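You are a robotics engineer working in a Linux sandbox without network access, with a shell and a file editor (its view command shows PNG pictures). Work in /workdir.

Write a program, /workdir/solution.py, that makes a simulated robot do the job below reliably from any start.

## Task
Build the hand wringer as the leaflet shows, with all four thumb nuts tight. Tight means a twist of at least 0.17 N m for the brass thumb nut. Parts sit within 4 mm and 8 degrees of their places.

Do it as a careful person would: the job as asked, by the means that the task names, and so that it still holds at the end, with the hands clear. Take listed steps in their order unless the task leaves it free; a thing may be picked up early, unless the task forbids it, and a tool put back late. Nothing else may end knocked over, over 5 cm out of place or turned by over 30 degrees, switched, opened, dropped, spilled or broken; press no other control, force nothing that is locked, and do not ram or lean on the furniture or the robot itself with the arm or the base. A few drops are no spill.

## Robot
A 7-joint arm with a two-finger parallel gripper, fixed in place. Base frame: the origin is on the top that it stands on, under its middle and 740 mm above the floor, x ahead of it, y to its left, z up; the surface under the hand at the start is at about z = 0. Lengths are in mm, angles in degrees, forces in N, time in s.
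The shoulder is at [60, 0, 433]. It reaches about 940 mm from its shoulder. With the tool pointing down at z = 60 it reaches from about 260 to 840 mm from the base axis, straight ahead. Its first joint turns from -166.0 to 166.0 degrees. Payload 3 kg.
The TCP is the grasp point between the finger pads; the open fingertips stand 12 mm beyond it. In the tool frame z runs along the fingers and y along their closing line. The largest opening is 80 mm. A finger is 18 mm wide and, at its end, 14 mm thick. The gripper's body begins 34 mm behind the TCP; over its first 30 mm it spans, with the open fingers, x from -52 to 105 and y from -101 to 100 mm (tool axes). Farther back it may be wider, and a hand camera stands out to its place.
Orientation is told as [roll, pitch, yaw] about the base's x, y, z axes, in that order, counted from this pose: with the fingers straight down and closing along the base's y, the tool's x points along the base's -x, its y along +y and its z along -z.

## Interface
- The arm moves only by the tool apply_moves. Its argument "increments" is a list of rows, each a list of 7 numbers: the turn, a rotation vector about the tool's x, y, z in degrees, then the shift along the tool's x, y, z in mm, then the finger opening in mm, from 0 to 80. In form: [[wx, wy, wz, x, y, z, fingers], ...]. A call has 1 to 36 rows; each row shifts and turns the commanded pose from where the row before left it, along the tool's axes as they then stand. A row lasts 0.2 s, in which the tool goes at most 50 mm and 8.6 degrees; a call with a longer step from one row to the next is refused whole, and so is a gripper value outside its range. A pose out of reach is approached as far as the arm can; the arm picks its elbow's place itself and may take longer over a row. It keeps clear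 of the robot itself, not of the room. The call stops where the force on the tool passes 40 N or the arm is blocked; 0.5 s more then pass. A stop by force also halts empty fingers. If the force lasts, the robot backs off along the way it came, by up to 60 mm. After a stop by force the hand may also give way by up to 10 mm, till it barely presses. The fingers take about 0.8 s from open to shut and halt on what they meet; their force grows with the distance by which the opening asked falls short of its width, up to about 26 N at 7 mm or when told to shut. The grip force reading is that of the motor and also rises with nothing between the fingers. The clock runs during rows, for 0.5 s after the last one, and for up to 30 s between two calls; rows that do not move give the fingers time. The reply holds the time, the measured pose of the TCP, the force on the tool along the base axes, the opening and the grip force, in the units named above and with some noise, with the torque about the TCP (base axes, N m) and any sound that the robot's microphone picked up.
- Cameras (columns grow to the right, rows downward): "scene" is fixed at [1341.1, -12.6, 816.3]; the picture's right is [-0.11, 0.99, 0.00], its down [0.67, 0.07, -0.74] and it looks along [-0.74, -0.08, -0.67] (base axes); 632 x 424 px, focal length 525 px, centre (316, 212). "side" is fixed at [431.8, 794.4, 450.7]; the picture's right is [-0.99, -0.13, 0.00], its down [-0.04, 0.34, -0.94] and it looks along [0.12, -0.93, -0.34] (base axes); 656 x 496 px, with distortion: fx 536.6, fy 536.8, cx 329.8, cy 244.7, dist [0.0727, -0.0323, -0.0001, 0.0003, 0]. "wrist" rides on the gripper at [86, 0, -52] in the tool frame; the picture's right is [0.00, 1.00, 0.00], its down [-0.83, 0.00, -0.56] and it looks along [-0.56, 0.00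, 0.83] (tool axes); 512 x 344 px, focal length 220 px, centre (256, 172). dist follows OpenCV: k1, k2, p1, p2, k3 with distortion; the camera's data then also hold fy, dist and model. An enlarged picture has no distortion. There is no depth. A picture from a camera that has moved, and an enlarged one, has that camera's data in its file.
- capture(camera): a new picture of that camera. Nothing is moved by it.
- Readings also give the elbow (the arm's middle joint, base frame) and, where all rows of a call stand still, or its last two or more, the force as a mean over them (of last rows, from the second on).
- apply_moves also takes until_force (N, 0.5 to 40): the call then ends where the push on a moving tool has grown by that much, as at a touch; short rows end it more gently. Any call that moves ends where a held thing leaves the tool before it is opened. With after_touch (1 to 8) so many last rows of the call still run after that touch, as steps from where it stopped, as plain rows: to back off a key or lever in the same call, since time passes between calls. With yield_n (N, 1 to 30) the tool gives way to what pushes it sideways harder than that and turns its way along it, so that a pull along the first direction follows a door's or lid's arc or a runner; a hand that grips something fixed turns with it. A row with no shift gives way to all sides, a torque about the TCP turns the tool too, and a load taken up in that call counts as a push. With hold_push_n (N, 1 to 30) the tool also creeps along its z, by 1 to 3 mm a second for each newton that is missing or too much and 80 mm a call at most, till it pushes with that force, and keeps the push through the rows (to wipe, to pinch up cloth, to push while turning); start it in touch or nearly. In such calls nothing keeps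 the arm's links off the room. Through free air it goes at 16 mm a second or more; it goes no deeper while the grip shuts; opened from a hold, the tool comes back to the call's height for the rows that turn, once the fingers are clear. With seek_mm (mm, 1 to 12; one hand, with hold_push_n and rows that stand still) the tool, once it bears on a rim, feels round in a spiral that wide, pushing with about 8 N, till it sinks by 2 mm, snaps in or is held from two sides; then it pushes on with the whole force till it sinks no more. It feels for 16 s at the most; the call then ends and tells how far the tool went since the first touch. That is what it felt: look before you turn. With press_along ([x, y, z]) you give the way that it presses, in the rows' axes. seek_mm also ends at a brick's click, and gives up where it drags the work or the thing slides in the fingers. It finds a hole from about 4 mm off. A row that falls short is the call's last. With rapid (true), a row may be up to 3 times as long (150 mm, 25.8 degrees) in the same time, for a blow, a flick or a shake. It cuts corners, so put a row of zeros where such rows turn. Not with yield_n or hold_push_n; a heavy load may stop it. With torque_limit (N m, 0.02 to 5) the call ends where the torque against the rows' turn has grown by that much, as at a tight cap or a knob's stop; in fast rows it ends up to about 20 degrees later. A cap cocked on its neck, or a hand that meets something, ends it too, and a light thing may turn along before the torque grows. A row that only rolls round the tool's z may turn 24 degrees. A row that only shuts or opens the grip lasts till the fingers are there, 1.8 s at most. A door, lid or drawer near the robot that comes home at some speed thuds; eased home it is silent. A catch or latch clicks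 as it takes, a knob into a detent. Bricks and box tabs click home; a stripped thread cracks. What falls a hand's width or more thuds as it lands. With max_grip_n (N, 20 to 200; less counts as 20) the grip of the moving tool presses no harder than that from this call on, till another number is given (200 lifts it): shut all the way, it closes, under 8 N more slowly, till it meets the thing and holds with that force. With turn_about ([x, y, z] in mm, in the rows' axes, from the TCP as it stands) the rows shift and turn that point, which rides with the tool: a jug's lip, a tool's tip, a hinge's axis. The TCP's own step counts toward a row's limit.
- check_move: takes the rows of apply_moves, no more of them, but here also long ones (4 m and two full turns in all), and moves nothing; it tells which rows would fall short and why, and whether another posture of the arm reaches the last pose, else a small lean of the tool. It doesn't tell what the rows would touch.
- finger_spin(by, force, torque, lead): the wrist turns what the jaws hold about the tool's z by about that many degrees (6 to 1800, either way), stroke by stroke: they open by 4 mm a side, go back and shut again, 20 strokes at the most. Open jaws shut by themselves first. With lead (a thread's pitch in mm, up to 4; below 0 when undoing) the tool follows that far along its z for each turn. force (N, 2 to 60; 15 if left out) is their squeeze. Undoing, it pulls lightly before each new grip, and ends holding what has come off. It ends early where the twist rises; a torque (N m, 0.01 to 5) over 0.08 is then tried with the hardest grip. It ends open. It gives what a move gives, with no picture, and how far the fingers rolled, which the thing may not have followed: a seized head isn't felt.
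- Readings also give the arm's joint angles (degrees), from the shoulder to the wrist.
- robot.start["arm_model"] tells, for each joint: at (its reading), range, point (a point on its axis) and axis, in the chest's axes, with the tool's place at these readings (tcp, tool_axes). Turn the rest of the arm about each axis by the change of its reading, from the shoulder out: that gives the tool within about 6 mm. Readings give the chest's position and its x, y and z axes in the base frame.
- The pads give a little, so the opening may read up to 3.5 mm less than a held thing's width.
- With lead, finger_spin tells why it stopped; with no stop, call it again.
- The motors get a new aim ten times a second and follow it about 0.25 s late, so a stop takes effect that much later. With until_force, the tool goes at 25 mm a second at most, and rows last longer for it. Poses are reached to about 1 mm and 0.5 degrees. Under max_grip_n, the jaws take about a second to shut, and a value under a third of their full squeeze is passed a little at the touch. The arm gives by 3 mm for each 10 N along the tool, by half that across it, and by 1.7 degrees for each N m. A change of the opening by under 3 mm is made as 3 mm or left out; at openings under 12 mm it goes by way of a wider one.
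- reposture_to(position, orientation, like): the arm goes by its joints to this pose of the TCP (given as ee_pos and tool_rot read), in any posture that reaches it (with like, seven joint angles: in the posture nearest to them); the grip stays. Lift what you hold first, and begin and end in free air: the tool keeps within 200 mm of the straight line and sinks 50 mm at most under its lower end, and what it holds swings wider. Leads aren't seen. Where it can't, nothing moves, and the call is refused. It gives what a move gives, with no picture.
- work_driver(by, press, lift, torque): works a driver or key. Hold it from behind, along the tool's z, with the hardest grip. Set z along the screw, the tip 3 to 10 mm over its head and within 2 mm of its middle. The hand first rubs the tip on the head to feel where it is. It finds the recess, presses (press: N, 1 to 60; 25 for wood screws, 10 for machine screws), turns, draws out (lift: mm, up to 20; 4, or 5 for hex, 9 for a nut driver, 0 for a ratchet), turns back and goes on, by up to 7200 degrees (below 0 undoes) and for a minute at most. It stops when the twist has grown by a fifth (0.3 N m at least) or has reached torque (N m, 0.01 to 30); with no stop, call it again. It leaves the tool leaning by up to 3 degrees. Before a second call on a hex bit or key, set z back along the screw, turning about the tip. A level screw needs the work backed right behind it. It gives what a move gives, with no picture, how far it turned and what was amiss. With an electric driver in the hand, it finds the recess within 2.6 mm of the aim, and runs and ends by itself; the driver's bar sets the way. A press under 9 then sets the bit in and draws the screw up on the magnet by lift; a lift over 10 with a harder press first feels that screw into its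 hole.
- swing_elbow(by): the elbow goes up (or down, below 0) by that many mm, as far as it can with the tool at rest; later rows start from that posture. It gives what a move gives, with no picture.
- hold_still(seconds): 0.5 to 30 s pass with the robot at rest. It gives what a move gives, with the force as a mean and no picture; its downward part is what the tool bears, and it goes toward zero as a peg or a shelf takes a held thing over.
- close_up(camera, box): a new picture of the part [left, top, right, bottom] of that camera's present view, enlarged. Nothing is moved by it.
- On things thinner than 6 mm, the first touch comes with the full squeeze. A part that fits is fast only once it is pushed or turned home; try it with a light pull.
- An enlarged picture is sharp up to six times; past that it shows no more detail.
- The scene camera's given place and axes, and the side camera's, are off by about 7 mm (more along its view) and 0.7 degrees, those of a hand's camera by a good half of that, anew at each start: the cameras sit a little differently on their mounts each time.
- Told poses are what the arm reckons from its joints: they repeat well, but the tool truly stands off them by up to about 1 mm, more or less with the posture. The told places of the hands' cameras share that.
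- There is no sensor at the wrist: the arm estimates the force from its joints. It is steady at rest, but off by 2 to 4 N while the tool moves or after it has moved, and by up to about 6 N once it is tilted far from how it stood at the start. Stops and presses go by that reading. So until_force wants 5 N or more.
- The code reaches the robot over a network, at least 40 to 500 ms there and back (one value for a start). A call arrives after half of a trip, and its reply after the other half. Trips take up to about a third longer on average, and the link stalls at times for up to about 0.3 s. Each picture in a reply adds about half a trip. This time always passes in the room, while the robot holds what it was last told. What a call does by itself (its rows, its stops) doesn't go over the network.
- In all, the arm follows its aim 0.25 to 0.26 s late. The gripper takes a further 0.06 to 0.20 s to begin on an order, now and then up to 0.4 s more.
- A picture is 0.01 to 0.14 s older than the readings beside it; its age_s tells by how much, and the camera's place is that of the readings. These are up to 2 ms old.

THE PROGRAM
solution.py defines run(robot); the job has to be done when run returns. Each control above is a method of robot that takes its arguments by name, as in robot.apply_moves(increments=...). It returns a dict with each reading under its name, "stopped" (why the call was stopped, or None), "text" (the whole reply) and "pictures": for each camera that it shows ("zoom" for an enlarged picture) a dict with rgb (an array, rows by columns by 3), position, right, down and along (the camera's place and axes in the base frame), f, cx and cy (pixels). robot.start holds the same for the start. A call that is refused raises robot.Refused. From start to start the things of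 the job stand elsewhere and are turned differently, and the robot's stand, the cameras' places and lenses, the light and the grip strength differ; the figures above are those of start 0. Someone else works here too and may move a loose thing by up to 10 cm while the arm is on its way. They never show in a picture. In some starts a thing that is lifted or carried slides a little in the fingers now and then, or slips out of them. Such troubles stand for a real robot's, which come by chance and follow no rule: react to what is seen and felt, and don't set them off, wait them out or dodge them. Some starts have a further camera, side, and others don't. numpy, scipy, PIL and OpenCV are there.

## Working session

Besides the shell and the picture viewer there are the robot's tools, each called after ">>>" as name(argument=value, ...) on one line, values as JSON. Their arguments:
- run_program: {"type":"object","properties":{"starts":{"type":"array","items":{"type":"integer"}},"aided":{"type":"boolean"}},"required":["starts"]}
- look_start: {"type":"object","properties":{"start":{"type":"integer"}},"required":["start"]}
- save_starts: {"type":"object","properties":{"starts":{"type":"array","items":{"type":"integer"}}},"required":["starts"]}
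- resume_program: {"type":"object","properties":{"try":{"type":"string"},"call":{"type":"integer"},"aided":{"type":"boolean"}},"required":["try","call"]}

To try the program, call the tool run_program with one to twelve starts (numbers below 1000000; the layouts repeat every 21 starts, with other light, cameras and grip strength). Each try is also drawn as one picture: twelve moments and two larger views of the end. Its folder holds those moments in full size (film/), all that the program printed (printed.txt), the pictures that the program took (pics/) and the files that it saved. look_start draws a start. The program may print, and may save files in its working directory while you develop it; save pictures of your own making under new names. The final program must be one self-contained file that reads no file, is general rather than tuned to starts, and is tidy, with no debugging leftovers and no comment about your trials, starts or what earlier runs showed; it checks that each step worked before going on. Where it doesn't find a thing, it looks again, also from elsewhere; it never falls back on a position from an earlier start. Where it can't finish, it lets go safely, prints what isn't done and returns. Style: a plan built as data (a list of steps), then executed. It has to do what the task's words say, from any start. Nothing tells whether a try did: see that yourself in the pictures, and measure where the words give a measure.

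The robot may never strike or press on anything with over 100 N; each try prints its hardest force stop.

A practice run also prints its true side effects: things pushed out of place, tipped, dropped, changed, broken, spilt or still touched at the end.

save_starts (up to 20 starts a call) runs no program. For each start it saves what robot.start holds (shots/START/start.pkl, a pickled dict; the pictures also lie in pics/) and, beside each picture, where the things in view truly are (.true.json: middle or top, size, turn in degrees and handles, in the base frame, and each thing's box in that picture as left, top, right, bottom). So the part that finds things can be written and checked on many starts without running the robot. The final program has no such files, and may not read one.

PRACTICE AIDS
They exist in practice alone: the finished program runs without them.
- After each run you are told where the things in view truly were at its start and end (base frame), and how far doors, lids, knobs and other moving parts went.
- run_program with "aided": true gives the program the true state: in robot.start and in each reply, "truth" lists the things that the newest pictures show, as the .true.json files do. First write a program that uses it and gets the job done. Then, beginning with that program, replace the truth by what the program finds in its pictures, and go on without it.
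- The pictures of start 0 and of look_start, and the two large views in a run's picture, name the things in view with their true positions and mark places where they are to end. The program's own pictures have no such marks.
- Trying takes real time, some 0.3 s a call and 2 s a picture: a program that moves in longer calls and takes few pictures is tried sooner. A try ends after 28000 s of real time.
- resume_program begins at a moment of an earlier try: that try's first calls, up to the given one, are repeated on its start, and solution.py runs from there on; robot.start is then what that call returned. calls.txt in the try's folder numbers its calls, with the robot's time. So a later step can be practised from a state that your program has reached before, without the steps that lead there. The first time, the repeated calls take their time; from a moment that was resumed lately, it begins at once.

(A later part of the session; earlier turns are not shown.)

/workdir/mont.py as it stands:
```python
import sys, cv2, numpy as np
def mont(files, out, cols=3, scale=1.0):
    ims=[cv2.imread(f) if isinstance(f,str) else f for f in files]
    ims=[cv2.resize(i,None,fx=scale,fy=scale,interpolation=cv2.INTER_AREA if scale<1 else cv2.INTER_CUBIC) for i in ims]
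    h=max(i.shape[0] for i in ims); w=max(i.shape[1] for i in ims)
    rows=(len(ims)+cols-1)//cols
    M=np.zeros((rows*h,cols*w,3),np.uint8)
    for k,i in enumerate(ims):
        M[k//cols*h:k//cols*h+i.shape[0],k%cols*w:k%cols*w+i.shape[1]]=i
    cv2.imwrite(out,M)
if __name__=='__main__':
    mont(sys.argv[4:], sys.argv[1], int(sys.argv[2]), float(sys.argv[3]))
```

```bash
cd /workdir && cat src/50_eyes.py src/60_plan.py
```

```text
# ---------------------------------------------------------------- finding things

FOUND = 0.4  # the score from which a fit counts
SURE = 0.55  # the same, for a thing that may be anywhere
LYING = (3, 3, 0.7, 0.2, 0.2, 5)  # how far a thing that lies flat may be off its guessed place, in mm and degrees
SEATED = (2, 2, 3, 2, 2, 3)
HELD = (0.7, 0.4, 0.4, 0.5, 0.7, 0.7)
SLID = (3, 0.4, 3, 0.7, 5, 0.7)


def blobs(mask):
    """The pixels of each patch of a mask, the largest first."""
    count, labels = cv2.connectedComponents(cv2.morphologyEx(mask.astype(np.uint8), cv2.MORPH_OPEN, np.ones((3, 3))))
    return sorted((np.argwhere(labels == k)[:, ::-1] for k in range(1, count)), key=len, reverse=True)


def best_fit(shape, view, guesses, shifts, step, sigma, pivot=np.eye(4)):
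    """The score and the place of a shape that lies at one of the guesses, moved by one of the shifts.

    sigma tells how it may then still move, about pivot in its own frame.
    """
    into, back = inverse(view.camera), inverse(pivot)
    best = (0.0, guesses[0])
    for guess in search(shape, view, guesses, shifts, step):
        x, share = adjust(shape, [view], lambda x, _: into @ guess @ pivot @ twist(x) @ back, sigma, 2.5 * step)
        place = guess @ pivot @ twist(x) @ back
        face = carry(place, shape.face)
        face = face[view.shows(face)]
        colour = view.sample(view.fill, view.project(face)[None]).mean() if len(face) else 0.5
        best = max(best, (share * min(1.0, 0.4 + colour), place), key=lambda fit: fit[0])
    return best


def fit_lying(kind, view, place, spread, turn, sigma=LYING):
    """Fits a thing that lies flat, up to spread mm and turn degrees off the place."""
    step = max(1.0, kind.size / 70, spread / 20)
    turns = grid([min(turn, kind.period / 2)], np.degrees(3 * step / kind.size))[:, 0]
    guesses = [place @ flat(0, 0, 0, angle) for angle in turns]
    return best_fit(kind.shape, view, guesses, grid((spread, spread, 0), step), step, sigma)


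def overview(picture):
    """The places of the frame and of the leaflet in a picture of the whole bench; None for one that is not found.

    Seen from before the leaflet, the frame's x points to the right.
    """
    view = View(picture)
    view.table = np.median(view.hues, (0, 1))
    view.fill = view.likeness(GREEN)
    for blob in blobs(view.fill > 0.5)[:2]:
        guess = flat(*view.on_level(blob.mean(0), 30)[:2])
        score, frame = fit_lying(FRAME, view, guess, 50, 90, (8, 8, 5, 0.3, 0.3, 4))
        if score > FOUND:
            break
    else:
        return None, None
    light, window = np.ascontiguousarray(view.hues[..., 2]), np.ones((int(view.f / 45) | 1,) * 2, np.uint8)
    around = grid((200, 100, 0), 25)
    table = np.median(view.sample(light, view.project(carry(frame, around[np.abs(around[:, 0]) > 140]))[None]))
    paper = cv2.morphologyEx(light, cv2.MORPH_CLOSE, window)
    view.fill = cv2.blur(((paper > table + 0.2) & (paper - cv2.erode(light, window) > 0.25)).astype(np.float32), window.shape)
    guesses = [frame @ flat(0, 0, 0, side) @ flat(0, 200, 0, yaw) for side in (0, 180) for yaw in range(-40, 41, 4)]
    score, leaflet = best_fit(LEAFLET.shape, view, guesses, grid((300, 300, 0), 12), 12, (10, 10, 5, 0.5, 0.5, 4))
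    if (inverse(frame) @ leaflet)[1, 3] < 0:
        frame = frame @ flat(0, 0, 0, 180)
    if score < 0.6 or FRAME.shape.gap(LEAFLET.shape, inverse(frame) @ leaflet, 20) < 10:
        return levelled(frame, 0), None
    return levelled(frame, 0), levelled(frame, 0) @ levelled(inverse(frame) @ leaflet, 0)


class Eyes:
    """The camera on the hand: lens is its told pose in the tool's frame, mount the correction to it."""

    def __init__(self, robot, arm, scene):
        self.robot, self.arm, self.scene = robot, arm, scene
        self.wide = View(robot.start["pictures"]["wrist"])
        self.lens, self.mount = inverse(arm.tool) @ self.wide.told, np.eye(4)
        self.table = None

    def picture(self, points=None):
        """A new picture, enlarged to the points if there are any."""
        self.arm.settle()
        if points is None:
            return View(self.robot.capture(camera="wrist")["pictures"]["wrist"], self.mount)
        size = self.wide.size
        pixels = np.clip(self.wide.pixels(carry(inverse(self.arm.tool @ self.lens @ self.mount), points)), 0, size)
        half = np.clip((np.ptp(pixels, axis=0) / size).max(), 0.17, 1) * size / 2
        middle = np.clip((pixels.min(0) + pixels.max(0)) / 2, half, size - half)
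        reply = self.robot.close_up(camera="wrist", box=np.r_[middle - half, middle + half].tolist())
        return View(reply["pictures"]["zoom"], self.mount)

    def bodies(self, *skip):
        """All that can hide something from the camera."""
        fingers = (hand_shape(round(self.arm.width), False), self.arm.tool)
        return [fingers] + [(thing.kind.shape, thing.place) for thing in self.scene.things if thing not in skip]

    def expect(self, thing, view):
        """Prepares a view for fitting the thing."""
        if view.table is None:
            view.gauge(self.table, [(thing.kind.shape, thing.place), *self.bodies()[1:]])
        view.fill = view.likeness(thing.kind.colour)
        view.cover(self.bodies(thing))
        return view

    def viewpoints(self, points, distance, skip=()):
        """Postures that show the points from this distance, the best first."""
        camera, target, found = self.lens @ self.mount, (points.min(0) + points.max(0)) / 2, []
        bearing = np.degrees(np.arctan2(*(target - self.arm.points[0])[1::-1]))
        for pitch, turn in itertools.product((20, 0, 35, -15), range(0, 360, 30)):
            axes = spin((bearing + turn) * Z) @ DOWN @ spin(pitch * Y)
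            eye = target - distance * axes @ camera[:3, 2]
            tool = pose(eye - axes @ camera[:3, 3], axes)
            joints = self.arm.posture(tool) if tool[2, 3] > 125 else None
            if joints is None or not self.arm.at_ease(joints) or self.scene.clearance(joints, self.arm.opening) < 22:
                continue
            bodies = [(hand_shape(round(self.arm.opening), False), tool)] + self.bodies(*skip)[1:]
            seen = in_sight(points, eye, bodies) & self.wide.inside(self.wide.pixels(carry(inverse(tool @ camera), points)), 10)
            found.append((abs(pitch - 20) / 200 + np.abs(joints - self.arm.joints).sum() / 2000 - seen.mean(), joints))
        return [joints for _, joints in sorted(found, key=lambda pair: pair[0])]

    def learn_table(self, view):
        """Takes the table's hues from around the frame."""
        around = grid((200, 130, 0), 10)
        pixels = view.project(carry(self.scene.frame.place, around[(np.abs(around) > (150, 95, 0)).any(1)]))
        self.table = np.median(view.sample(view.hues, pixels[view.inside(pixels)][None])[0], 0)

    def calibrate(self, views):
        """Finds the camera's mount and the frame's place from several views of the frame; tells how well they fit."""
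        def to_camera(x, k):
            return inverse(views[k].camera @ twist(x[:6])) @ frame @ twist(x[6:])

        def misses(x):
            return np.concatenate([x / sigma] + [0.3 * (views[k].pixels(carry(to_camera(x, k), points)) - pixels).ravel()
                                                 for k, points, pixels in sightings])

        frame, sigma, sightings = self.scene.frame.place, np.array([5, 5, 5, 0.6, 0.6, 0.6, 10, 10, 0.1, 0.02, 0.02, 3]), []
        for k, view in enumerate(views):
            view.gauge(self.table, [])
            view.fill = view.likeness(GREEN)
            score, place = best_fit(FRAME.shape, view, [frame], grid((18, 18, 12), 2), 2, (5, 5, 5, 1, 1, 1.5))
            points, pixels, _ = view.outline(FRAME.shape, inverse(view.camera) @ place)
            if score > FOUND:
                sightings.append((k, points[::20], pixels[::20]))
        rough = least_squares(misses, np.zeros(12), loss="soft_l1").x
        x, share = adjust(FRAME.shape, views, lambda x, k: to_camera(rough + x, k), sigma, 1.5)
        self.mount = self.mount @ twist((rough + x)[:6])
        self.scene.move_frame(levelled(frame @ twist((rough + x)[6:]), 0))
        return share

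    def locate(self, thing, spread, turn, view=None):
        """Looks for a thing that lies flat near its place; returns the score and the place."""
        kind = thing.kind
        view = view or self.picture(carry(thing.place, kind.shape.corners + np.sign(kind.shape.corners) * (spread + 4, spread + 4, 0)))
        score, place = fit_lying(kind, self.expect(thing, view), thing.place, spread, turn)
        return score, levelled(place, place[2, 3])

    def identify(self, kinds, overall, blob):
        """The best score for one of these kinds at a blob of a picture, and the thing if it lies there in full view."""
        patches = [overall.on_level(blob, kind.rest + 8) for kind in kinds]
        middles = [(points.min(0) + points.max(0)) / 2 for points in patches]
        span, size = np.ptp(patches[0], axis=0).max() / 2, max(kind.size for kind in kinds)
        view = self.picture(middles[0] + grid((1, 1, 0), 1) * (span + 0.25 * size + 6))
        fits = [(*self.locate(Thing(kind, flat(x, y, kind.rest)), max(8, 0.2 * kind.size, span - 0.4 * kind.size), 180, view), kind)
                for kind, (x, y, _) in zip(kinds, middles)]
        score, place, kind = max(fits, key=lambda fit: fit[0])
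        place = levelled(place, kind.rest)
        clear = self.scene.gap(kind.shape, place, self.scene.all_of(RACK), table=False) > -2
        whole = view.shows(carry(place, kind.shape.skin)).mean() > 0.8
        return score * clear, Thing(kind, place) if score > SURE and clear and whole else None

    def spot(self, missing):
        """Adds the missing things that are in view to the scene; returns the view and the points that stay in doubt."""
        view, doubts = self.picture(), [np.zeros((0, 3))]
        view.gauge(self.table, self.bodies()[1:])
        for colour in (BLUE, WOOD, PALE, GREEN, RED, BRASS, BLACK):
            mask = view.likeness(colour) > 0.5
            while kinds := [kind for kind in missing() if kind.colour is colour]:
                view.cover(self.bodies())
                for shape, place in self.bodies()[1:]:
                    mask &= ~view.silhouette(shape, place, 1)
                blob = next(iter(blobs(mask)), None)
                if blob is None:
                    break
                mask[blob[:, 1], blob[:, 0]] = False
                points, size = view.on_level(blob, kinds[0].rest + 8), kinds[0].size
                width, length = sorted(cv2.minAreaRect(points[:, :2].astype(np.float32))[1])
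                ragged = size > 100 and len(blob) < 0.45 * np.prod(cv2.minAreaRect(blob.astype(np.float32))[1])
                if ragged or not (7 < width < 100 and 0.25 * size < length < 1.3 * size + 50) or view.shows(points).mean() < 0.6:
                    continue
                whole = view.inside(blob, 3).all() and np.linalg.norm(points - view.camera[:3, 3], axis=1).min() < 560
                score, thing = self.identify(kinds, view, blob) if whole else (FOUND, None)
                if thing:
                    self.scene.add(thing)
                elif score > 0.3:
                    doubts.append(points)
        return view, np.vstack(doubts)

    def in_hand(self, load, view, spread):
        """Fits the held part, which may have slid and swung between the jaws; returns the score and its pose in them."""
        shape, size, tool = load.thing.kind.shape, load.thing.kind.size, view.told @ inverse(self.lens)
        self.expect(load.thing, view)
        step, pivot = max(0.8, size / 160), inverse(load.in_hand)
        swings = grid([2.5 * spread * min(1, 60 / size)], np.degrees(3 * step / size))[:, 0]
        guesses = [tool @ twist((0, 0, 0, 0, angle, 0)) @ load.in_hand for angle in swings]
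        stayed = best_fit(shape, view, [tool @ load.in_hand], np.zeros((1, 3)), step, HELD, pivot)
        slid = best_fit(shape, view, guesses, grid((spread, 0, spread), step) @ tool[:3, :3].T, step, SLID, pivot)
        score, place = slid if slid[0] > stayed[0] + 0.04 else stayed
        return score, inverse(tool) @ place

    def frame_under(self, view, spread):
        """Fits the frame as it shows from here, with the arm's small errors; returns the score and its place."""
        frame = self.scene.frame
        return best_fit(FRAME.shape, self.expect(frame, view), [levelled(frame.place, 0)], grid((spread, spread, 0), 1), 1,
                        (2, 2, 1, 0.1, 0.1, 0.3))

    def seated(self, thing):
        """Fits a part near its seat; returns the score and its place."""
        shape = thing.kind.shape
        view = self.picture(carry(thing.place, shape.corners + 14 * np.sign(shape.corners - shape.corners.mean(0))))
        return best_fit(shape, self.expect(thing, view), [thing.place], grid((2, 2, 8), 1), 1, SEATED)


# ---------------------------------------------------------------- the plan, and how to take and to put a part

class Step(NamedTuple):
    """A part and its seat on the frame.

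    It first meets the frame at the height entry and is let go at the height release, or up to slack higher,
    leaning outward by lean.
    """
    kind: Kind
    seat: tuple
    entry: float
    release: float
    slack: float = 2.5
    lean: float = 0.0

    def __str__(self):
        return f"{self.kind.name} at {self.seat[:2]}"


PLAN = [
    Step(TRAY, (0, 0, 10), 14, 10),
    *(Step(LOWER_BLOCK, (a * 112, 0, 20), 125, 90, 20) for a in SIDES),
    Step(CRANK_ROLLER, (0, 0, 46), 139, 46),
    Step(TOP_ROLLER, (0, 0, 82), 139, 82),
    *(Step(UPPER_BLOCK, (a * 112, 0, 94), 125, 95.5) for a in SIDES),
    *(Step(BUFFER, (a * 112, 0, 108), 125, 108) for a in SIDES),
    *(Step(YOKE, (a * 112, 0, 125.2), 150, 125.2) for a in SIDES),
    *(Step(NUT, (a * 112, b * 25, 135.2), 150, 148) for b in SIDES for a in SIDES),
    *(Step(BOARD, (0, b * 54, 48), 58, 53, 2, -b * 13) for b in SIDES[::-1]),
]
LIFT = 30.0
RACK_PLAY = 35.0  # how far from its place the rack may be left


class Take(NamedTuple):
    """How a thing is taken: the grip, the opening of the jaws and the posture above it."""
    cost: float
    thing: Thing
    grip: Grip
    opening: float
    joints: np.ndarray


class Put(NamedTuple):
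    """How a part is built in: its turn on the frame and the posture above the frame."""
    cost: float
    turn: float
    joints: np.ndarray


def standoff(kind):
    """The shift of the tool from a grip back to where the camera sees the whole part."""
    return pose((0, 0, -120 if kind.size > 100 else -65))


def clear_height(kind):
    """The height at which a part passes over the studs."""
    return STUD_TOP + 15 - kind.shape.corners[0, 2]


@contextlib.contextmanager
def supposing(things, motion):
    """Moves things in thought, for the time of a with block."""
    places = [thing.place for thing in things]
    for thing in things:
        thing.place = motion @ thing.place
    try:
        yield
    finally:
        for thing, place in zip(things, places):
            thing.place = place


class Planner:
    """Chooses grips and postures that the arm reaches without touching anything."""

    def __init__(self, arm, scene):
        self.arm, self.scene = arm, scene
        self.failed = []

    def beside(self, more=(), without=()):
        """A planner for the scene with some things added and some left out."""
        return Planner(self.arm, Scene(self.arm, [t for t in self.scene.things if t not in without] + list(more)))

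    def over_seat(self, step, turn, height):
        """The place of a part on its way into its seat."""
        x, y, _ = step.seat
        return self.scene.frame.place @ twist((x, y, height, step.lean, 0, 0)) @ flat(0, 0, 0, turn)

    def follow(self, tools, opening, skip):
        """The cost of going through these poses and the posture at the last one, or None."""
        if any(self.scene.gap(hand_shape(round(opening)), tool, skip) < 1.2 for tool in tools[1:]):
            return None
        cost, joints = 0.0, None
        for tool in tools:
            joints = self.arm.posture(tool) if joints is None else self.arm.solve(tool, joints)
            if joints is None or self.scene.elbow_room(joints) < 8:
                return None
            play = np.minimum(joints - self.arm.low, self.arm.high - joints)
            if play[6] < 4:
                return None
            cost += np.maximum(0, 12 - play).sum()
        return cost, joints

    def take(self, thing, grip):
        tool = thing.place @ grip.tool
        for play in (12, 8, 5):
            opening = min(80.0, grip.width + play)
            hand = hand_shape(round(opening))
            gap = self.scene.gap(hand, tool, [thing], table=False)
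            if gap > 2 and carry(tool, hand.hull)[:, 2].min() > 1.5:
                above = tool @ standoff(thing.kind)
                way = self.follow([tool, shifted(tool, LIFT * Z), between(tool, above, 0.5), above], opening, [thing])
                cost = grip.cost + 3 * max(0, 8 - gap) + 2 * (12 - play) + 40 * self.failed.count((thing, grip))
                return way and Take(cost + way[0], thing, grip, opening, way[1])
        return None

    def any_take(self, thing):
        best = None
        for grip in sorted(thing.kind.grips, key=lambda grip: grip.cost):
            take = self.take(thing, grip) if best is None or grip.cost < best.cost else None
            if take and (best is None or take.cost < best.cost):
                best = take
        return best

    def puts(self, step, grip, skip):
        """The ways to build in a part that is held with this grip; the top roller may go in at any roll."""
        in_hand, opening = inverse(grip.upright if step.kind is TOP_ROLLER else grip.tool), grip.width + 5
        for turn in np.arange(0, 360, step.kind.period or 15):
            tools = [self.over_seat(step, turn, height) @ inverse(in_hand)
                     for height in (step.release, step.entry + 5, clear_height(step.kind))]
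            gap = self.scene.gap(hand_shape(round(opening)), tools[0], skip)
            way = gap > 0.7 and self.follow(tools, opening, skip)
            if way:
                yield Put(way[0] + 3 * max(0, 5 - gap), turn, way[1])

    def ways(self, step):
        """The best way to take a loose part that also lets the arm build it in, or None."""
        things, best, known = self.scene.loose(step.kind), None, {}
        for grip, thing in sorted(itertools.product(step.kind.grips, things), key=lambda pair: pair[0].cost):
            if best and grip.cost >= best.cost:
                break
            take = None if step.kind is NUT and grip.pitch else self.take(thing, grip)
            if take is None:
                continue
            like = grip if step.kind.period else next(g for g in step.kind.grips if g.pitch == grip.pitch)
            if like not in known:
                known[like] = list(self.puts(step, like, [thing]))
            for put in known[like]:
                turning = abs(take.joints[6] - self.arm.joints[6]) + abs(take.joints[6] - put.joints[6])
                cost = take.cost + put.cost + 0.03 * turning
                if best is None or cost < best.cost:
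                    best = take._replace(cost=cost)
        return best

    def riders(self):
        """The rack and the rollers on it."""
        return [*self.scene.all_of(RACK), *self.scene.loose(TOP_ROLLER), *self.scene.loose(CRANK_ROLLER)]

    def haul(self, step, drawn):
        """How to draw the rack on so that the arm gets at the step's roller: a take (None if it stays) and a distance.

        The rack has been drawn toward the robot by drawn so far. Returns None if no distance will do.
        """
        riders = self.riders()
        top, options = riders[1], []
        for distances in (np.arange(0, 125 - drawn, 5), np.arange(-5, -RACK_PLAY - drawn - 1, -5)):
            for distance in distances:
                with supposing(riders, pose(distance * riders[0].place[:3, 1])):
                    if distance and min(self.scene.gap(t.kind.shape, t.place, riders, table=False) for t in riders) < 5:
                        break
                    far = abs(drawn + distance) > RACK_PLAY
                    toll = (30 if distance else 0) + abs(distance) / 2 + (30 if far else 0)
                    if (far and step.kind is TOP_ROLLER) or any(cost < toll for cost, _ in options):
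                        continue
                    take = self.ways(step)
                    if take:
                        options.append((take.cost + toll, distance))
        for share, (_, distance) in itertools.product((1, 0.5), sorted(options)):
            if not distance:
                return None, 0
            for grip in sorted(HAULS, key=lambda grip: grip.cost):
                takes = []
                for part in (0, 1, 0.33, 0.67):
                    with supposing(riders, pose(part * share * distance * riders[0].place[:3, 1])):
                        takes.append(self.take(top, grip) if all(takes) else None)
                if all(takes):
                    return takes[0]._replace(opening=min(take.opening for take in takes)), share * distance
        return None

    def in_the_way(self, step, drawn):
        """A thing that has to be laid elsewhere before the step can be done, or None."""
        scene = self.scene
        others = [t for t in scene.things if t.kind.grips and t.seat is None and t.kind not in ROLLERS]
        if step.kind in ROLLERS:
            haul, riders = self.beside(without=others).haul(step, drawn), self.riders()
            with supposing(riders, pose((haul[1] if haul else 0) * riders[0].place[:3, 1])):
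                return next((t for t in others if Scene(self.arm, riders).gap(t.kind.shape, t.place, table=False) < 6), None)
        parts = scene.loose(step.kind)
        for part in parts:
            if self.any_take(part):
                return part
        for part in parts:
            for other in sorted(others, key=lambda t: scene.gap(part.kind.shape, part.place, set(scene.things) - {t}, False)):
                if other is not part and self.beside(without=[other]).any_take(part) and self.any_take(other):
                    return other
        return None

    def with_rollers(self):
        """A planner for the scene with the rollers in the frame as well."""
        return self.beside([Thing(s.kind, self.over_seat(s, 0, s.seat[2])) for s in PLAN if s.kind in ROLLERS])

    def hemmed_in(self):
        """A part that can be taken now, but not once the rollers are in, or None."""
        later = self.with_rollers().beside(without=self.riders()[1:])
        parts = [t for t in self.scene.things if t.kind.grips and t.seat is None and t.kind not in ROLLERS]
        return next((part for part in parts if not later.any_take(part) and self.any_take(part)), None)

    def spot(self, take, bench):
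        """A free place within the bench's outline to lay the thing, where it is easy to take again, or None."""
        thing, frame, later = take.thing, self.scene.frame.place, self
        if self.scene.loose(CRANK_ROLLER) and thing.kind not in (TRAY, LOWER_BLOCK):
            riders = self.riders()
            later = self.with_rollers().beside(Thing(t.kind, shifted(t.place, distance * riders[0].place[:3, 1]))
                                               for t in riders for distance in (35, 70))
        points = carry(frame, grid((450, 300, 0), 15)) * (1, 1, 0)
        points = points[np.abs(np.linalg.norm(points - self.arm.points[0] * (1, 1, 0), axis=1) - 480) < 220]
        points = points[np.argsort(np.linalg.norm(points - thing.place[:3, 3], axis=1))][3:]
        yaws = (0, 180, 90, 270, 45, 135, 225, 315)
        places = [(flat(x, y, 0, yaw_of(frame) + yaw), None) for x, y, _ in points for yaw in yaws]
        if thing.kind is TRAY:
            places[:0] = [(board.place @ flat(0, 0, 10, yaw), board) for yaw in yaws for board in self.scene.loose(BOARD)]
        for room, (place, under) in itertools.product((24, 14), places):
            corners = carry(place, thing.kind.shape.corners)[:, :2]
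            if not under and ((corners @ bench[:, :2].T + bench[:, 2]).max() > 0
                              or later.scene.gap(thing.kind.shape, place, [thing], table=False) < room):
                continue
            if under and later.scene.gap(thing.kind.shape, place, [thing, *self.scene.loose(BOARD)], table=False) < 10:
                continue
            with supposing([thing], place @ inverse(thing.place)):
                down = self.take(thing, take.grip)
                again = filter(None, (later.take(thing, grip) for grip in thing.kind.grips if grip.cost == 0))
                if down and down.cost < take.grip.cost + 55 - room and any(other.cost < 48 - room for other in again):
                    return place
        return None
```

```bash
cd /workdir && cat src/70_job.py debug.py mk.sh dbg.py
```

```text
# ---------------------------------------------------------------- doing the job

TRIES = 6
TIGHT = 0.25  # N m


class Job:
    """load is what the jaws hold, bench the outline of the used part of the table, drawn how far the rack has come."""

    def __init__(self, robot):
        self.robot, self.arm = robot, Arm(robot)
        self.scene = Scene(self.arm, [Thing(STAND, np.eye(4))])
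        self.eyes, self.planner = Eyes(robot, self.arm, self.scene), Planner(self.arm, self.scene)
        self.load, self.bench, self.drawn = None, None, 0.0

    # ------------------------------------------------------------ moving

    def check(self, stopped):
        """Raises a setback if the last move was stopped, or if the load has left the jaws."""
        if self.load and self.arm.width < self.load.grip.width - 6:
            thing, self.load = self.load.thing, None
            self.scene.things.remove(thing)
            raise Setback(f"the {thing.kind.name} has slipped out of the jaws")
        if stopped:
            raise Setback(f"the arm was stopped: {stopped}")

    def move(self, tool, mm=15.0):
        self.check(self.arm.slide(tool, mm))

    def feel(self, tool, mm=5.0, force=10.0):
        """Moves slowly toward a pose till it touches something; tells how far it is left from the pose."""
        self.arm.slide(tool, mm, until_force=force)
        self.check(None)
        return apart(self.arm.tool, tool)[0]

    def travel(self, joints):
        arm = self.arm
        route = self.scene.route(joints, arm.width, self.load)
        if route is None:
            raise Setback("there is no free way for the arm")
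        up, down = route
        for posture in up:
            self.move(arm.forward(posture)[0])
        self.check(arm.swing(down[0]))
        for posture in down[1:]:
            self.move(arm.forward(posture)[0], 12)

    def face(self, points, distance, skip=(), unlike=()):
        """Brings the camera to where it sees the points, with the tool turned otherwise than in the poses unlike."""
        for farther in (0, 50, 100, 160):
            postures = [joints for joints in self.eyes.viewpoints(points, distance + farther, skip)
                        if all(apart(self.arm.forward(joints)[0], tool)[1] > 70 for tool in unlike)]
            for joints in postures[:3]:
                if self.scene.route(joints, self.arm.width, self.load):
                    return self.travel(joints)
        raise Setback("the camera can't be brought there")

    # ------------------------------------------------------------ looking round

    def look_over(self):
        """Finds the frame and the leaflet, moving the arm out of the picture if need be."""
        arm, picture = self.arm, self.robot.start["pictures"]["scene"]
        for share in (1.0, 0.55, 0.8, None):
            frame, leaflet = overview(picture)
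            if leaflet is not None:
                self.scene.things += [Thing(FRAME, frame), Thing(LEAFLET, leaflet)]
                return
            if share:
                self.move(shifted(arm.tool, (380 - arm.tool[2, 3]) * Z))
                target = (arm.tool if frame is None else frame)[:3, 3] * (share, share, 0)
                target *= max(1, 330 / np.linalg.norm(target))
                joints = arm.posture(pose(target + 380 * Z, arm.tool[:3, :3]))
                if joints is not None:
                    self.check(arm.swing(joints))
                picture = self.robot.capture(camera="scene")["pictures"]["scene"]
        raise Setback("the frame and the leaflet are not to be seen")

    def find_frame(self, spread, turn):
        frame = self.scene.frame
        for distance in (380, 440, 330):
            self.face(carry(frame.place, FRAME.shape.corners), distance, [frame])
            view = self.eyes.picture()
            self.eyes.learn_table(view)
            score, place = self.eyes.locate(frame, spread, turn, view)
            if score > FOUND:
                self.scene.move_frame(levelled(place, 0))
                return view
            spread, turn = 130, 45
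        raise Setback("the frame is not to be seen")

    def orient(self):
        """Finds the frame, the leaflet and how the camera sits on the hand."""
        scene, eyes = self.scene, self.eyes
        scene.things[1:] = []
        self.look_over()
        leaflet, before = scene.all_of(LEAFLET)[0], scene.frame.place
        views = [self.find_frame(45, 6)]
        leaflet.place = scene.frame.place @ inverse(before) @ leaflet.place
        for side, count in ((1, 4), (-1, 2)):
            cheek, taken = carry(scene.frame.place, grid((0, 25, 0), 25) + (side * 112, 0, 130)), []
            with contextlib.suppress(Setback):
                for _ in range(count):
                    self.face(cheek, 150, [scene.frame], taken)
                    taken.append(self.arm.tool)
                    views.append(eyes.picture())
        if len(views) < 4 or eyes.calibrate(views) < FOUND:
            raise Setback("the views of the frame don't agree")
        self.face(carry(leaflet.place, grid((230, 20, 0), 20) - 20 * Y), 380)
        score, place = eyes.locate(leaflet, 25, 5, eyes.picture())
        if score > FOUND:
            leaflet.place = levelled(place, 0)

    def missing(self):
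        """The kinds of which the plan needs more than are known."""
        wanted = collections.Counter(step.kind for step in PLAN)
        return [kind for kind, count in wanted.items() if len(self.scene.all_of(kind)) < count]

    def survey(self, seed):
        """Looks over the bench, from the seed outward, till all parts are known or it has been everywhere."""
        scene, eyes = self.scene, self.eyes
        points = carry(scene.frame.place, grid((690, 300, 0), 30) + (0, -60, 8))
        points = points[(np.linalg.norm((points - self.arm.points[0])[:, :2], axis=1) < 900) & (points[:, 0] > 120)]
        x, y, _ = carry(inverse(scene.all_of(LEAFLET)[0].place), points).T
        points = points[(np.abs(x) > 220) | (y < -5)]
        points = points[in_sight(points, np.array([600, 0, 5000]), eyes.bodies()[1:])]
        weights, leads = np.exp(-np.linalg.norm(points - seed, axis=1) / 160), np.zeros(len(points), bool)
        near = np.linalg.norm(points[:, None] - points, axis=2) < 110
        for _ in range(16):
            if not self.missing():
                break
            patch = near[np.argmax(near @ (weights * np.where(leads, 100, 1)))]
            weights[patch] *= 0.2
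            leads[patch] = False
            try:
                self.face(points[patch], 340)
            except Setback:
                weights[patch] *= 0.01
                continue
            view, doubts = eyes.spot(self.missing)
            doubted = np.linalg.norm(points[:, None] - doubts[::5], axis=2).min(1, initial=99) < 45
            seen = view.inside(view.project(points), 20) & (np.linalg.norm(points - view.camera[:3, 3], axis=1) < 500)
            for shift in grid((12, 12, 0), 12)[::2]:
                seen &= in_sight(points + shift, view.camera[:3, 3], eyes.bodies())
            weights[seen & ~doubted] *= 0.01
            leads |= doubted
        if self.bench is None:
            corners = [carry(thing.place, thing.kind.shape.corners) for thing in scene.things[1:]]
            self.bench = ConvexHull(np.vstack([[np.zeros(3)], *corners])[:, :2]).equations

    # ------------------------------------------------------------ taking and laying down

    def reach_for(self, take):
        """Brings the open jaws round a thing, after a close look at it."""
        arm, thing = self.arm, take.thing
        if self.scene.clearance(arm.joints, take.opening) > 5:
            arm.jaws(take.opening)
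        self.travel(take.joints)
        score, place = self.eyes.locate(thing, 8, 12)
        if score < FOUND:
            self.scene.things.remove(thing)
            raise Setback(f"the {thing.kind.name} is no longer where it lay")
        thing.place = levelled(place, thing.kind.rest) if thing.kind.period else shifted(
            thing.place, (place - thing.place)[:3, 3] * (1, 1, 0))
        again = self.planner.take(thing, take.grip)
        if again is None:
            raise Setback(f"the {thing.kind.name} can't be taken this way")
        tool = thing.place @ take.grip.tool
        if abs(again.opening - arm.opening) > 1:
            arm.jaws(again.opening)
        self.move(between(tool, tool @ standoff(thing.kind), 0.6), 10)
        if self.feel(tool) > 3:
            self.planner.failed.append((thing, take.grip))
            raise Setback(f"something is in the way of the jaws at the {thing.kind.name}")

    def grasp(self, take):
        arm, thing, grip = self.arm, take.thing, take.grip
        self.reach_for(take)
        arm.jaws(0)
        if abs(arm.width + 1 - grip.width) > 3:
            self.planner.failed.append((thing, grip))
            arm.jaws(take.opening)
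            raise Setback(f"the jaws have not closed on the {thing.kind.name}")
        in_hand = inverse(grip.tool)
        in_hand[[0, 2], 3] = (inverse(arm.tool) @ thing.place)[[0, 2], 3]
        self.load = Load(thing, in_hand, grip, thing.place)

    def lift(self):
        if self.feel(shifted(self.arm.tool, LIFT * Z), force=25) > 4:
            raise Setback(f"the {self.load.thing.kind.name} is caught")

    def let_go(self, place):
        self.load.thing.place, width, self.load = place, self.load.grip.width, None
        self.arm.jaws(width + 5)

    def withdraw(self, kind):
        """Draws the open jaws back from a thing on the table."""
        self.feel(self.arm.tool @ pose((0, 0, -20)), force=15)
        self.move(self.arm.tool @ standoff(kind) @ pose((0, 0, 20)))

    def lay_down(self, place):
        thing, grip = self.load.thing, self.load.grip
        tool = place @ inverse(self.load.in_hand)
        above = self.arm.posture(shifted(tool, LIFT * Z))
        if apart(self.arm.tool, tool)[0] > LIFT + 5 and above is not None:
            self.travel(above)
        self.feel(shifted(tool, -2 * Z), 3, 7)
        self.let_go(place)
        self.withdraw(thing.kind)

    def lay_aside(self, thing):
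        take = self.planner.any_take(thing)
        place = take and self.planner.spot(take, self.bench)
        if place is None:
            return False
        self.grasp(take)
        self.lift()
        self.lay_down(place)
        return True

    def haul(self, take, distance):
        """Draws the rack along by its top roller."""
        self.grasp(take)
        riders, start = self.planner.riders(), self.arm.tool
        way = riders[0].place[:3, 1]
        self.feel(shifted(start, distance * way), force=18)
        gone = (self.arm.tool - start)[:3, 3] @ way
        for thing in riders:
            thing.place = shifted(thing.place, gone * way)
        self.drawn += gone
        self.let_go(take.thing.place)
        self.withdraw(TOP_ROLLER)

    def make_room(self, step):
        """Moves things till the step's part can be taken, and returns how to take it."""
        planner = self.planner
        for _ in range(6):
            if step.kind is CRANK_ROLLER and (thing := planner.hemmed_in()) and self.lay_aside(thing):
                continue
            if step.kind in ROLLERS and (haul := planner.haul(step, self.drawn)) and haul[1]:
                self.haul(*haul)
                continue
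            if take := planner.ways(step):
                return take
            thing = planner.in_the_way(step, self.drawn)
            if not thing or not self.lay_aside(thing):
                break
        raise Setback(f"the arm can't get at the {step.kind.name}")

    # ------------------------------------------------------------ building in

    def sight(self, step, spread):
        """Measures the held part and the frame in one picture."""
        load, eyes = self.load, self.eyes
        corners = load.thing.kind.shape.corners
        part = carry(self.arm.tool @ load.in_hand, corners + spread * np.sign(corners - corners.mean(0)))
        mouth = carry(self.scene.frame.place, grid((16, 40, 16), 16) + (*step.seat[:2], step.entry))
        view = eyes.picture(np.vstack([part, mouth]))
        score, in_hand = eyes.in_hand(load, view, spread)
        if score < FOUND:
            raise Setback(f"the {step.kind.name} doesn't sit in the jaws as it should")
        load.in_hand, load.thing.place = in_hand, self.arm.tool @ in_hand
        score, frame = eyes.frame_under(view, spread)
        if score < FOUND:
            self.find_frame(130, 45)
            raise Setback("the frame is no longer where it stood")
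        self.scene.move_frame(frame)

    def build_in(self, step):
        arm, load = self.arm, self.load
        if step.kind is TOP_ROLLER:
            load.in_hand = load.in_hand @ load.grip.tool @ inverse(load.grip.upright)
        put = min(self.planner.puts(step, load.grip, [load.thing]), default=None,
                  key=lambda put: put.cost + 0.03 * abs(put.joints[6] - arm.joints[6]))
        if put is None:
            self.planner.failed.append((load.thing, load.grip))
            raise Setback(f"the {step.kind.name} can't be built in with this grip")

        def tool_at(height):
            return self.planner.over_seat(step, put.turn, height) @ inverse(load.in_hand)

        self.travel(put.joints)
        self.sight(step, 6)
        self.move(tool_at(clear_height(step.kind) - 3), 5)
        if self.feel(tool_at(step.entry + 7)) > 3:
            raise Setback(f"the {step.kind.name} has met something over its seat")
        self.sight(step, 2)
        self.move(tool_at(step.entry + 3), 6)
        left = self.feel(tool_at(max(step.entry - 6, step.release)), 1, 12)
        if left < 3:
            left = self.feel(tool_at(step.release), 4, 12)
        if left > step.slack:
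            raise Setback(f"the {step.kind.name} doesn't go into its seat")
        if step.kind is NUT:
            self.tighten()
        thing = load.thing
        thing.seat = flat(*step.seat, put.turn)
        self.let_go(self.scene.frame.place @ thing.seat)
        self.feel(shifted(arm.tool, 20 * Z), force=15)
        self.move(shifted(arm.tool, max(0, 200 - arm.tool[2, 3]) * Z))
        self.inspect(thing)

    def tighten(self):
        for _ in range(4):
            self.arm.read(self.robot.finger_spin(by=1800, torque=TIGHT, lead=1.0), np.eye(4))
            if self.arm.reply["stopped"]:
                break

    def inspect(self, thing):
        self.face(carry(thing.place, thing.kind.shape.skin[::7]), 60 + max(90, thing.kind.size), [thing])
        score, place = self.eyes.seated(thing)

    def do(self, step):
        if step.kind in self.missing():
            self.survey(self.scene.frame.place[:3, 3])
        self.grasp(self.make_room(step))
        self.lift()
        self.build_in(step)


def run(robot):
    job = Job(robot)
    job.orient()
    for step in PLAN:
        job.do(step)


# ================================================================ DEBUG (not in the final program)
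import pickle, time, traceback, os
np.set_printoptions(precision=2, suppress=True, linewidth=170)
KINDS = {k.name: k for k in (FRAME, RACK, LEAFLET, STAND, TRAY, LOWER_BLOCK, UPPER_BLOCK, CRANK_ROLLER, TOP_ROLLER, BUFFER, YOKE, NUT, BOARD)}
class D:
    calls = 0; n = 0; log = []; job = None; pic = None; quiet = 0; f = None
def say(*a):
    if D.f is None: D.f = open('trace.txt', 'w')
    print(f'[{D.calls}]', *a, file=D.f, flush=True)
class Tap:
    def __init__(s, robot): s.r = robot; s.start = robot.start; s.Refused = robot.Refused
    def __getattr__(s, name):
        fn = getattr(s.r, name)
        def call(**k):
            D.calls += 1
            r = fn(**k)
            if 'truth' in r: D.truth = r['truth']
            if name in ('capture', 'close_up'): D.pic = 0 if D.pic is None else D.pic + 1
            elif name != 'hold_still':
                say('  ', name, len(k.get('increments', ())), k.get('until_force', ''), 't%.0f' % r['t'], np.array(r['ee_pos']), np.array(r['tool_rot']), 'F', np.array(r['wrist_force']), 'w', r['width'], r['stopped'] or '', r['text'][-400:].replace('\n', ' ') if name == 'finger_spin' else '', ' '.join(l for l in r['text'].split('\n') if 'sound' in l.lower() or 'short' in l.lower()))
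            return r
        return call
def dump(job):
    e, a = job.eyes, job.arm
    return dict(arm={k: v for k, v in vars(a).items() if k not in ('robot', 'reply')}, things=[(t.kind.name, t.place, t.seat) for t in job.scene.things],
                eyes=dict(lens=e.lens, mount=e.mount, table=e.table), wide=dict(f=e.wide.f, centre=e.wide.centre, size=e.wide.size),
                job={k: v for k, v in vars(job).items() if k not in ('robot', 'arm', 'scene', 'eyes', 'planner', 'load')}, calls=D.calls)
def restore(robot, st):
    job = Job.__new__(Job); job.robot = robot; job.load = None; vars(job).update(st['job'])
    a = job.arm = Arm.__new__(Arm); vars(a).update(st['arm']); a.robot = robot
    if robot is not None and 'ee_pos' in robot.start: a.read(robot.start, a.aim)
    job.scene = Scene(a, [Thing(KINDS[n], p, s) for n, p, s in st['things']])
    e = job.eyes = Eyes.__new__(Eyes); vars(e).update(st['eyes']); e.robot, e.arm, e.scene = robot, a, job.scene
    e.wide = View.__new__(View); vars(e.wide).update(st['wide'])
    job.planner = Planner(a, job.scene); D.calls = st['calls']
    return job
_best_fit = best_fit
def best_fit(shape, view, guesses, *a, **k):
    t0 = time.time(); score, place = _best_fit(shape, view, guesses, *a, **k)
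    name = next(n for n, kk in KINDS.items() if kk.shape is shape)
    g = guesses[len(guesses) // 2]; d = inverse(g) @ place
    say('fit', D.n, name, 'pic', D.pic, 'score %.2f' % score, 'at', place[:3, 3], 'yaw %.1f' % yaw_of(place), 'd', d[:3, 3], spin_of(d), '%.1fs' % (time.time() - t0))
    im = (255 * (np.ascontiguousarray(view.rgb[:, :, ::-1]) / 255.) ** 0.75).astype(np.uint8)
    for u in view.outline(shape, inverse(view.camera) @ place)[1]: cv2.circle(im, tuple(int(v) for v in np.round(u * 16)), 10, (255, 0, 255), -1, cv2.LINE_AA, 4)
    cv2.putText(im, '%d %s %.2f' % (D.n, name, score), (4, 14), 0, 0.5, (0, 255, 255), 1)
    os.makedirs('fits', exist_ok=True); cv2.imwrite('fits/%03d.jpg' % D.n, im)
    D.log.append(dict(args=(guesses, a, k), n=D.n, name=name, pic=D.pic, score=score, place=place, guess=g, told=view.told, camera=view.camera,
                      covers=[(next((n for n, kk in KINDS.items() if kk.shape is s), 'hand'), p) for s, p in view.covers], width=D.job.arm.width if D.job else 0,
                      table=D.job.eyes.table if D.job else None)); D.n += 1
    return score, place
_cal = Eyes.calibrate
def cal(self, views):
    r = _cal(self, views); say('calibrate', len(views), 'share %.2f' % r, 'mount', self.mount[:3, 3], spin_of(self.mount), 'frame', self.scene.frame.place[:3, 3], yaw_of(self.scene.frame.place)); return r
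Eyes.calibrate = cal
_init = Setback.__init__
def sb(self, *a): _init(self, *a); say('SETBACK', *a)
Setback.__init__ = sb
_do = Job.do
def do(self, step):
    k = PLAN.index(step)
    if not self.load and not os.path.exists(f'state{k}.pkl'): pickle.dump(dump(self), open(f'state{k}.pkl', 'wb'))
    say('STEP', k, step)
    return _do(self, step)
Job.do = do
_run = run
def run(robot):
    tap = Tap(robot); t0 = time.time()
    try:
        if RESUME:
            job = D.job = restore(tap, pickle.load(open(f'/workdir/runs/{RESUME[0]}/state{RESUME[1]}.pkl', 'rb')))
        else:
            job = D.job = Job(tap); job.orient()
        for step in PLAN[RESUME[1] if RESUME else 0:UPTO]:
            job.do(step)
        if UPTO < len(PLAN): pickle.dump(dump(job), open(f'state{UPTO}.pkl', 'wb'))
    except Exception:
        say(traceback.format_exc()); print(traceback.format_exc()[-300:])
    finally:
        pickle.dump(D.log, open('log.pkl', 'wb')); print('calls', D.calls, 'real %.0f' % (time.time() - t0))
#!/bin/bash
# mk.sh UPTO [try k]
cd /workdir
if [ -n "$2" ]; then R="('$2', $3)"; python3 -c "import pickle;print('resume at call',pickle.load(open('runs/$2/state$3.pkl','rb'))['calls'])"; else R=None; fi
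(cat src/*.py; echo; echo "UPTO, RESUME = $1, $R"; cat debug.py) > solution.py
python3 -m py_compile solution.py
exec(open('/workdir/dev.py').read())
UPTO,RESUME=99,None
import os
os.makedirs('/workdir/v',exist_ok=True); os.chdir('/workdir/v')
exec(open('/workdir/debug.py').read())
def say(*a): print(*a)
def state(run,k):
    D.job=restore(None,pickle.load(open(f'/workdir/runs/{run}/state{k}.pkl','rb'))); return D.job
def log(run): return pickle.load(open(f'/workdir/runs/{run}/log.pkl','rb'))
def logged(run,e):
    v=View(pic(run,e['pic'])); v.told=e['told']; v.camera=e['camera']
    v.covers=[(hand_shape(round(e['width']),False) if n=='hand' else KINDS[n].shape,p) for n,p in e['covers']]; return v
```

View /workdir/start0/pics/000_scene.png

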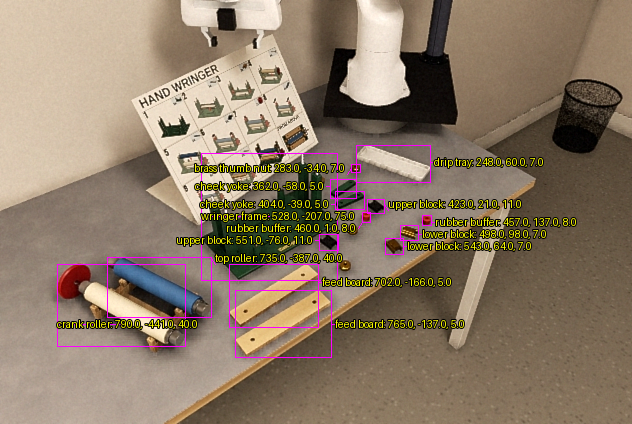

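```bash
cd /workdir && ls runs | tail -5; ls runs/016_start0; tail -20 runs/016_start0/trace.txt | cut -c1-220; cat dev.py | head -40; cat t8.py
```

```text
012_start0
013_start0
014_start0
015_start0
016_start0
calls.txt
film
film.png
fits
log.pkl
pics
printed.txt
solution.py
state2.pkl
state3.pkl
trace.txt
    job.do(step)
    ~~~~~~^^^^^^
  File "solution.py", line 1798, in do
    return _do(self, step)
  File "solution.py", line 1722, in do
    self.grasp(self.make_room(step))
               ~~~~~~~~~~~~~~^^^^^^
  File "solution.py", line 1647, in make_room
    self.haul(*haul)
    ~~~~~~~~~^^^^^^^
  File "solution.py", line 1629, in haul
    self.grasp(take)
    ~~~~~~~~~~^^^^^^
  File "solution.py", line 1584, in grasp
    self.reach_for(take)
    ~~~~~~~~~~~~~~^^^^^^
  File "solution.py", line 1573, in reach_for
    raise Setback(f"the {thing.kind.name} can't be taken this way")
<run_path>.Setback: the top roller can't be taken this way

import pickle, json, glob, sys, time
for _f in ('10_geometry','20_parts','30_vision','40_arm','50_eyes','60_plan','70_job'): exec(open(f'/workdir/src/{_f}.py').read())
from mont import mont
np.set_printoptions(precision=2,suppress=True,linewidth=170)
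def draw(view, shape, T, im=None, col=(255,0,255), sc=1):
    if im is None: im=cv2.resize(np.ascontiguousarray(view.rgb[:,:,::-1]),None,fx=sc,fy=sc,interpolation=cv2.INTER_CUBIC); im=(255*(im/255.)**0.7).astype(np.uint8)
    p,px,n=view.outline(shape,T)
    for u in px: cv2.circle(im,tuple(int(v) for v in np.round(((u+.5)*sc-.5)*16)),12,col,-1,cv2.LINE_AA,4)
    return im
def dimfit(make, dims, views, to_camera, sigma, dsig=1.0, reach=10, rounds=10, x=None, fixed=()):
    """dev: like adjust, with the dims free too"""
    names=[n for n in dims if n not in fixed]; sigma=np.r_[sigma,[dsig]*len(names)]; n0=len(sigma)-len(names)
    x=np.r_[np.zeros(n0) if x is None else x, np.zeros(len(names))]
    def mk(x): return make(**{**dims,**{n:dims[n]+v for n,v in zip(names,x[n0:])}})
    for width in np.r_[np.geomspace(reach/2,0.9,rounds),0.9,0.9]:
        N,b=np.diag(1/sigma**2),-x/sigma**2; sh=mk(x); shs=[mk(x+1e-4*e) for e in np.eye(len(x))[n0:]]; st=[]
        for k,v in enumerate(views):
            T=to_camera(x[:n0],k); keep,P,px,nr=v.outline(sh,T)
            if len(P)<4: st.append((0,0)); continue
            off,w=v.ridges(px,nr,int(2.5*width)+1); fo=(w*(np.abs(off)<1.5)).max(1).mean()
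            w=w*np.exp(-.5*(off/width)**2); tot=w.sum(1); miss=(w*off).sum(1)/(tot+1e-6); tr=tot/(tot+.3)/(1+width)**2
            J=[((v.pixels(carry(to_camera(x[:n0]+e,k),P))-px)*nr).sum(1)*100 for e in .01*np.eye(n0)]
            for s2 in shs:
                P2=s2.edges(inverse(T)[:3,3])[0]
                J.append(((v.pixels(carry(T,P2[keep]))-px)*nr).sum(1)*1e4 if len(P2)==len(keep) else 0*miss)
            J=np.stack(J,1); N+=J.T@(J*tr[:,None]); b+=J.T@(miss*tr); st.append((round(fo,2),round(float(np.sqrt((miss**2*tr).sum()/tr.sum())),2)))
        x+=np.linalg.solve(N,b)
    sd=np.sqrt(np.diag(np.linalg.inv(N)))
    print(' '.join(f'{n}={dims[n]+v:.2f}({s:.2f})' for n,v,s in zip(names,x[n0:],sd[n0:]))); print([(round(float(a),2),b) for a,b in st])
    return x[:n0], mk(x)
def pic(run, n):
    f=sorted((x for x in glob.glob(f'/workdir/runs/{run}/pics/*.png') if int(x.split('/')[-1].split('_')[0])>0),key=lambda x:int(x.split('/')[-1].split('_')[0]))[n]
    d=json.load(open(f[:-4]+'.json')); d['rgb']=cv2.imread(f)[:,:,::-1].copy(); return d
import t2
from t2 import *
g0=t2.goto
def goto(arm,sc,q,op,load=None):
    q0=arm.joints.copy(); T0=arm.tool
    r=g0(arm,sc,q,op,load)
    if 'NO' in r:
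        room=lambda j:sc.clearance(j,op,load); I=inverse(sc.frame.place)
        for j in (q0,q):
            T=arm.forward(j)[0]
            print('  ',j.round(),T[:3,3].round(),'fr',carry(I,T[:3,3]).round(),'z',(I@T)[:3,2].round(2),'room %.1f'%room(j),'elb %.1f'%sc.elbow_room(j),[bool(sc.climb(j,h,room)) for h in (215,290,370)],load and load.thing.kind.name)
    return r
t2.goto=goto
for s in eval(sys.argv[1]):
    out=[]; simulate(*world(s),out); print(s,' '.join(out),flush=True)
```

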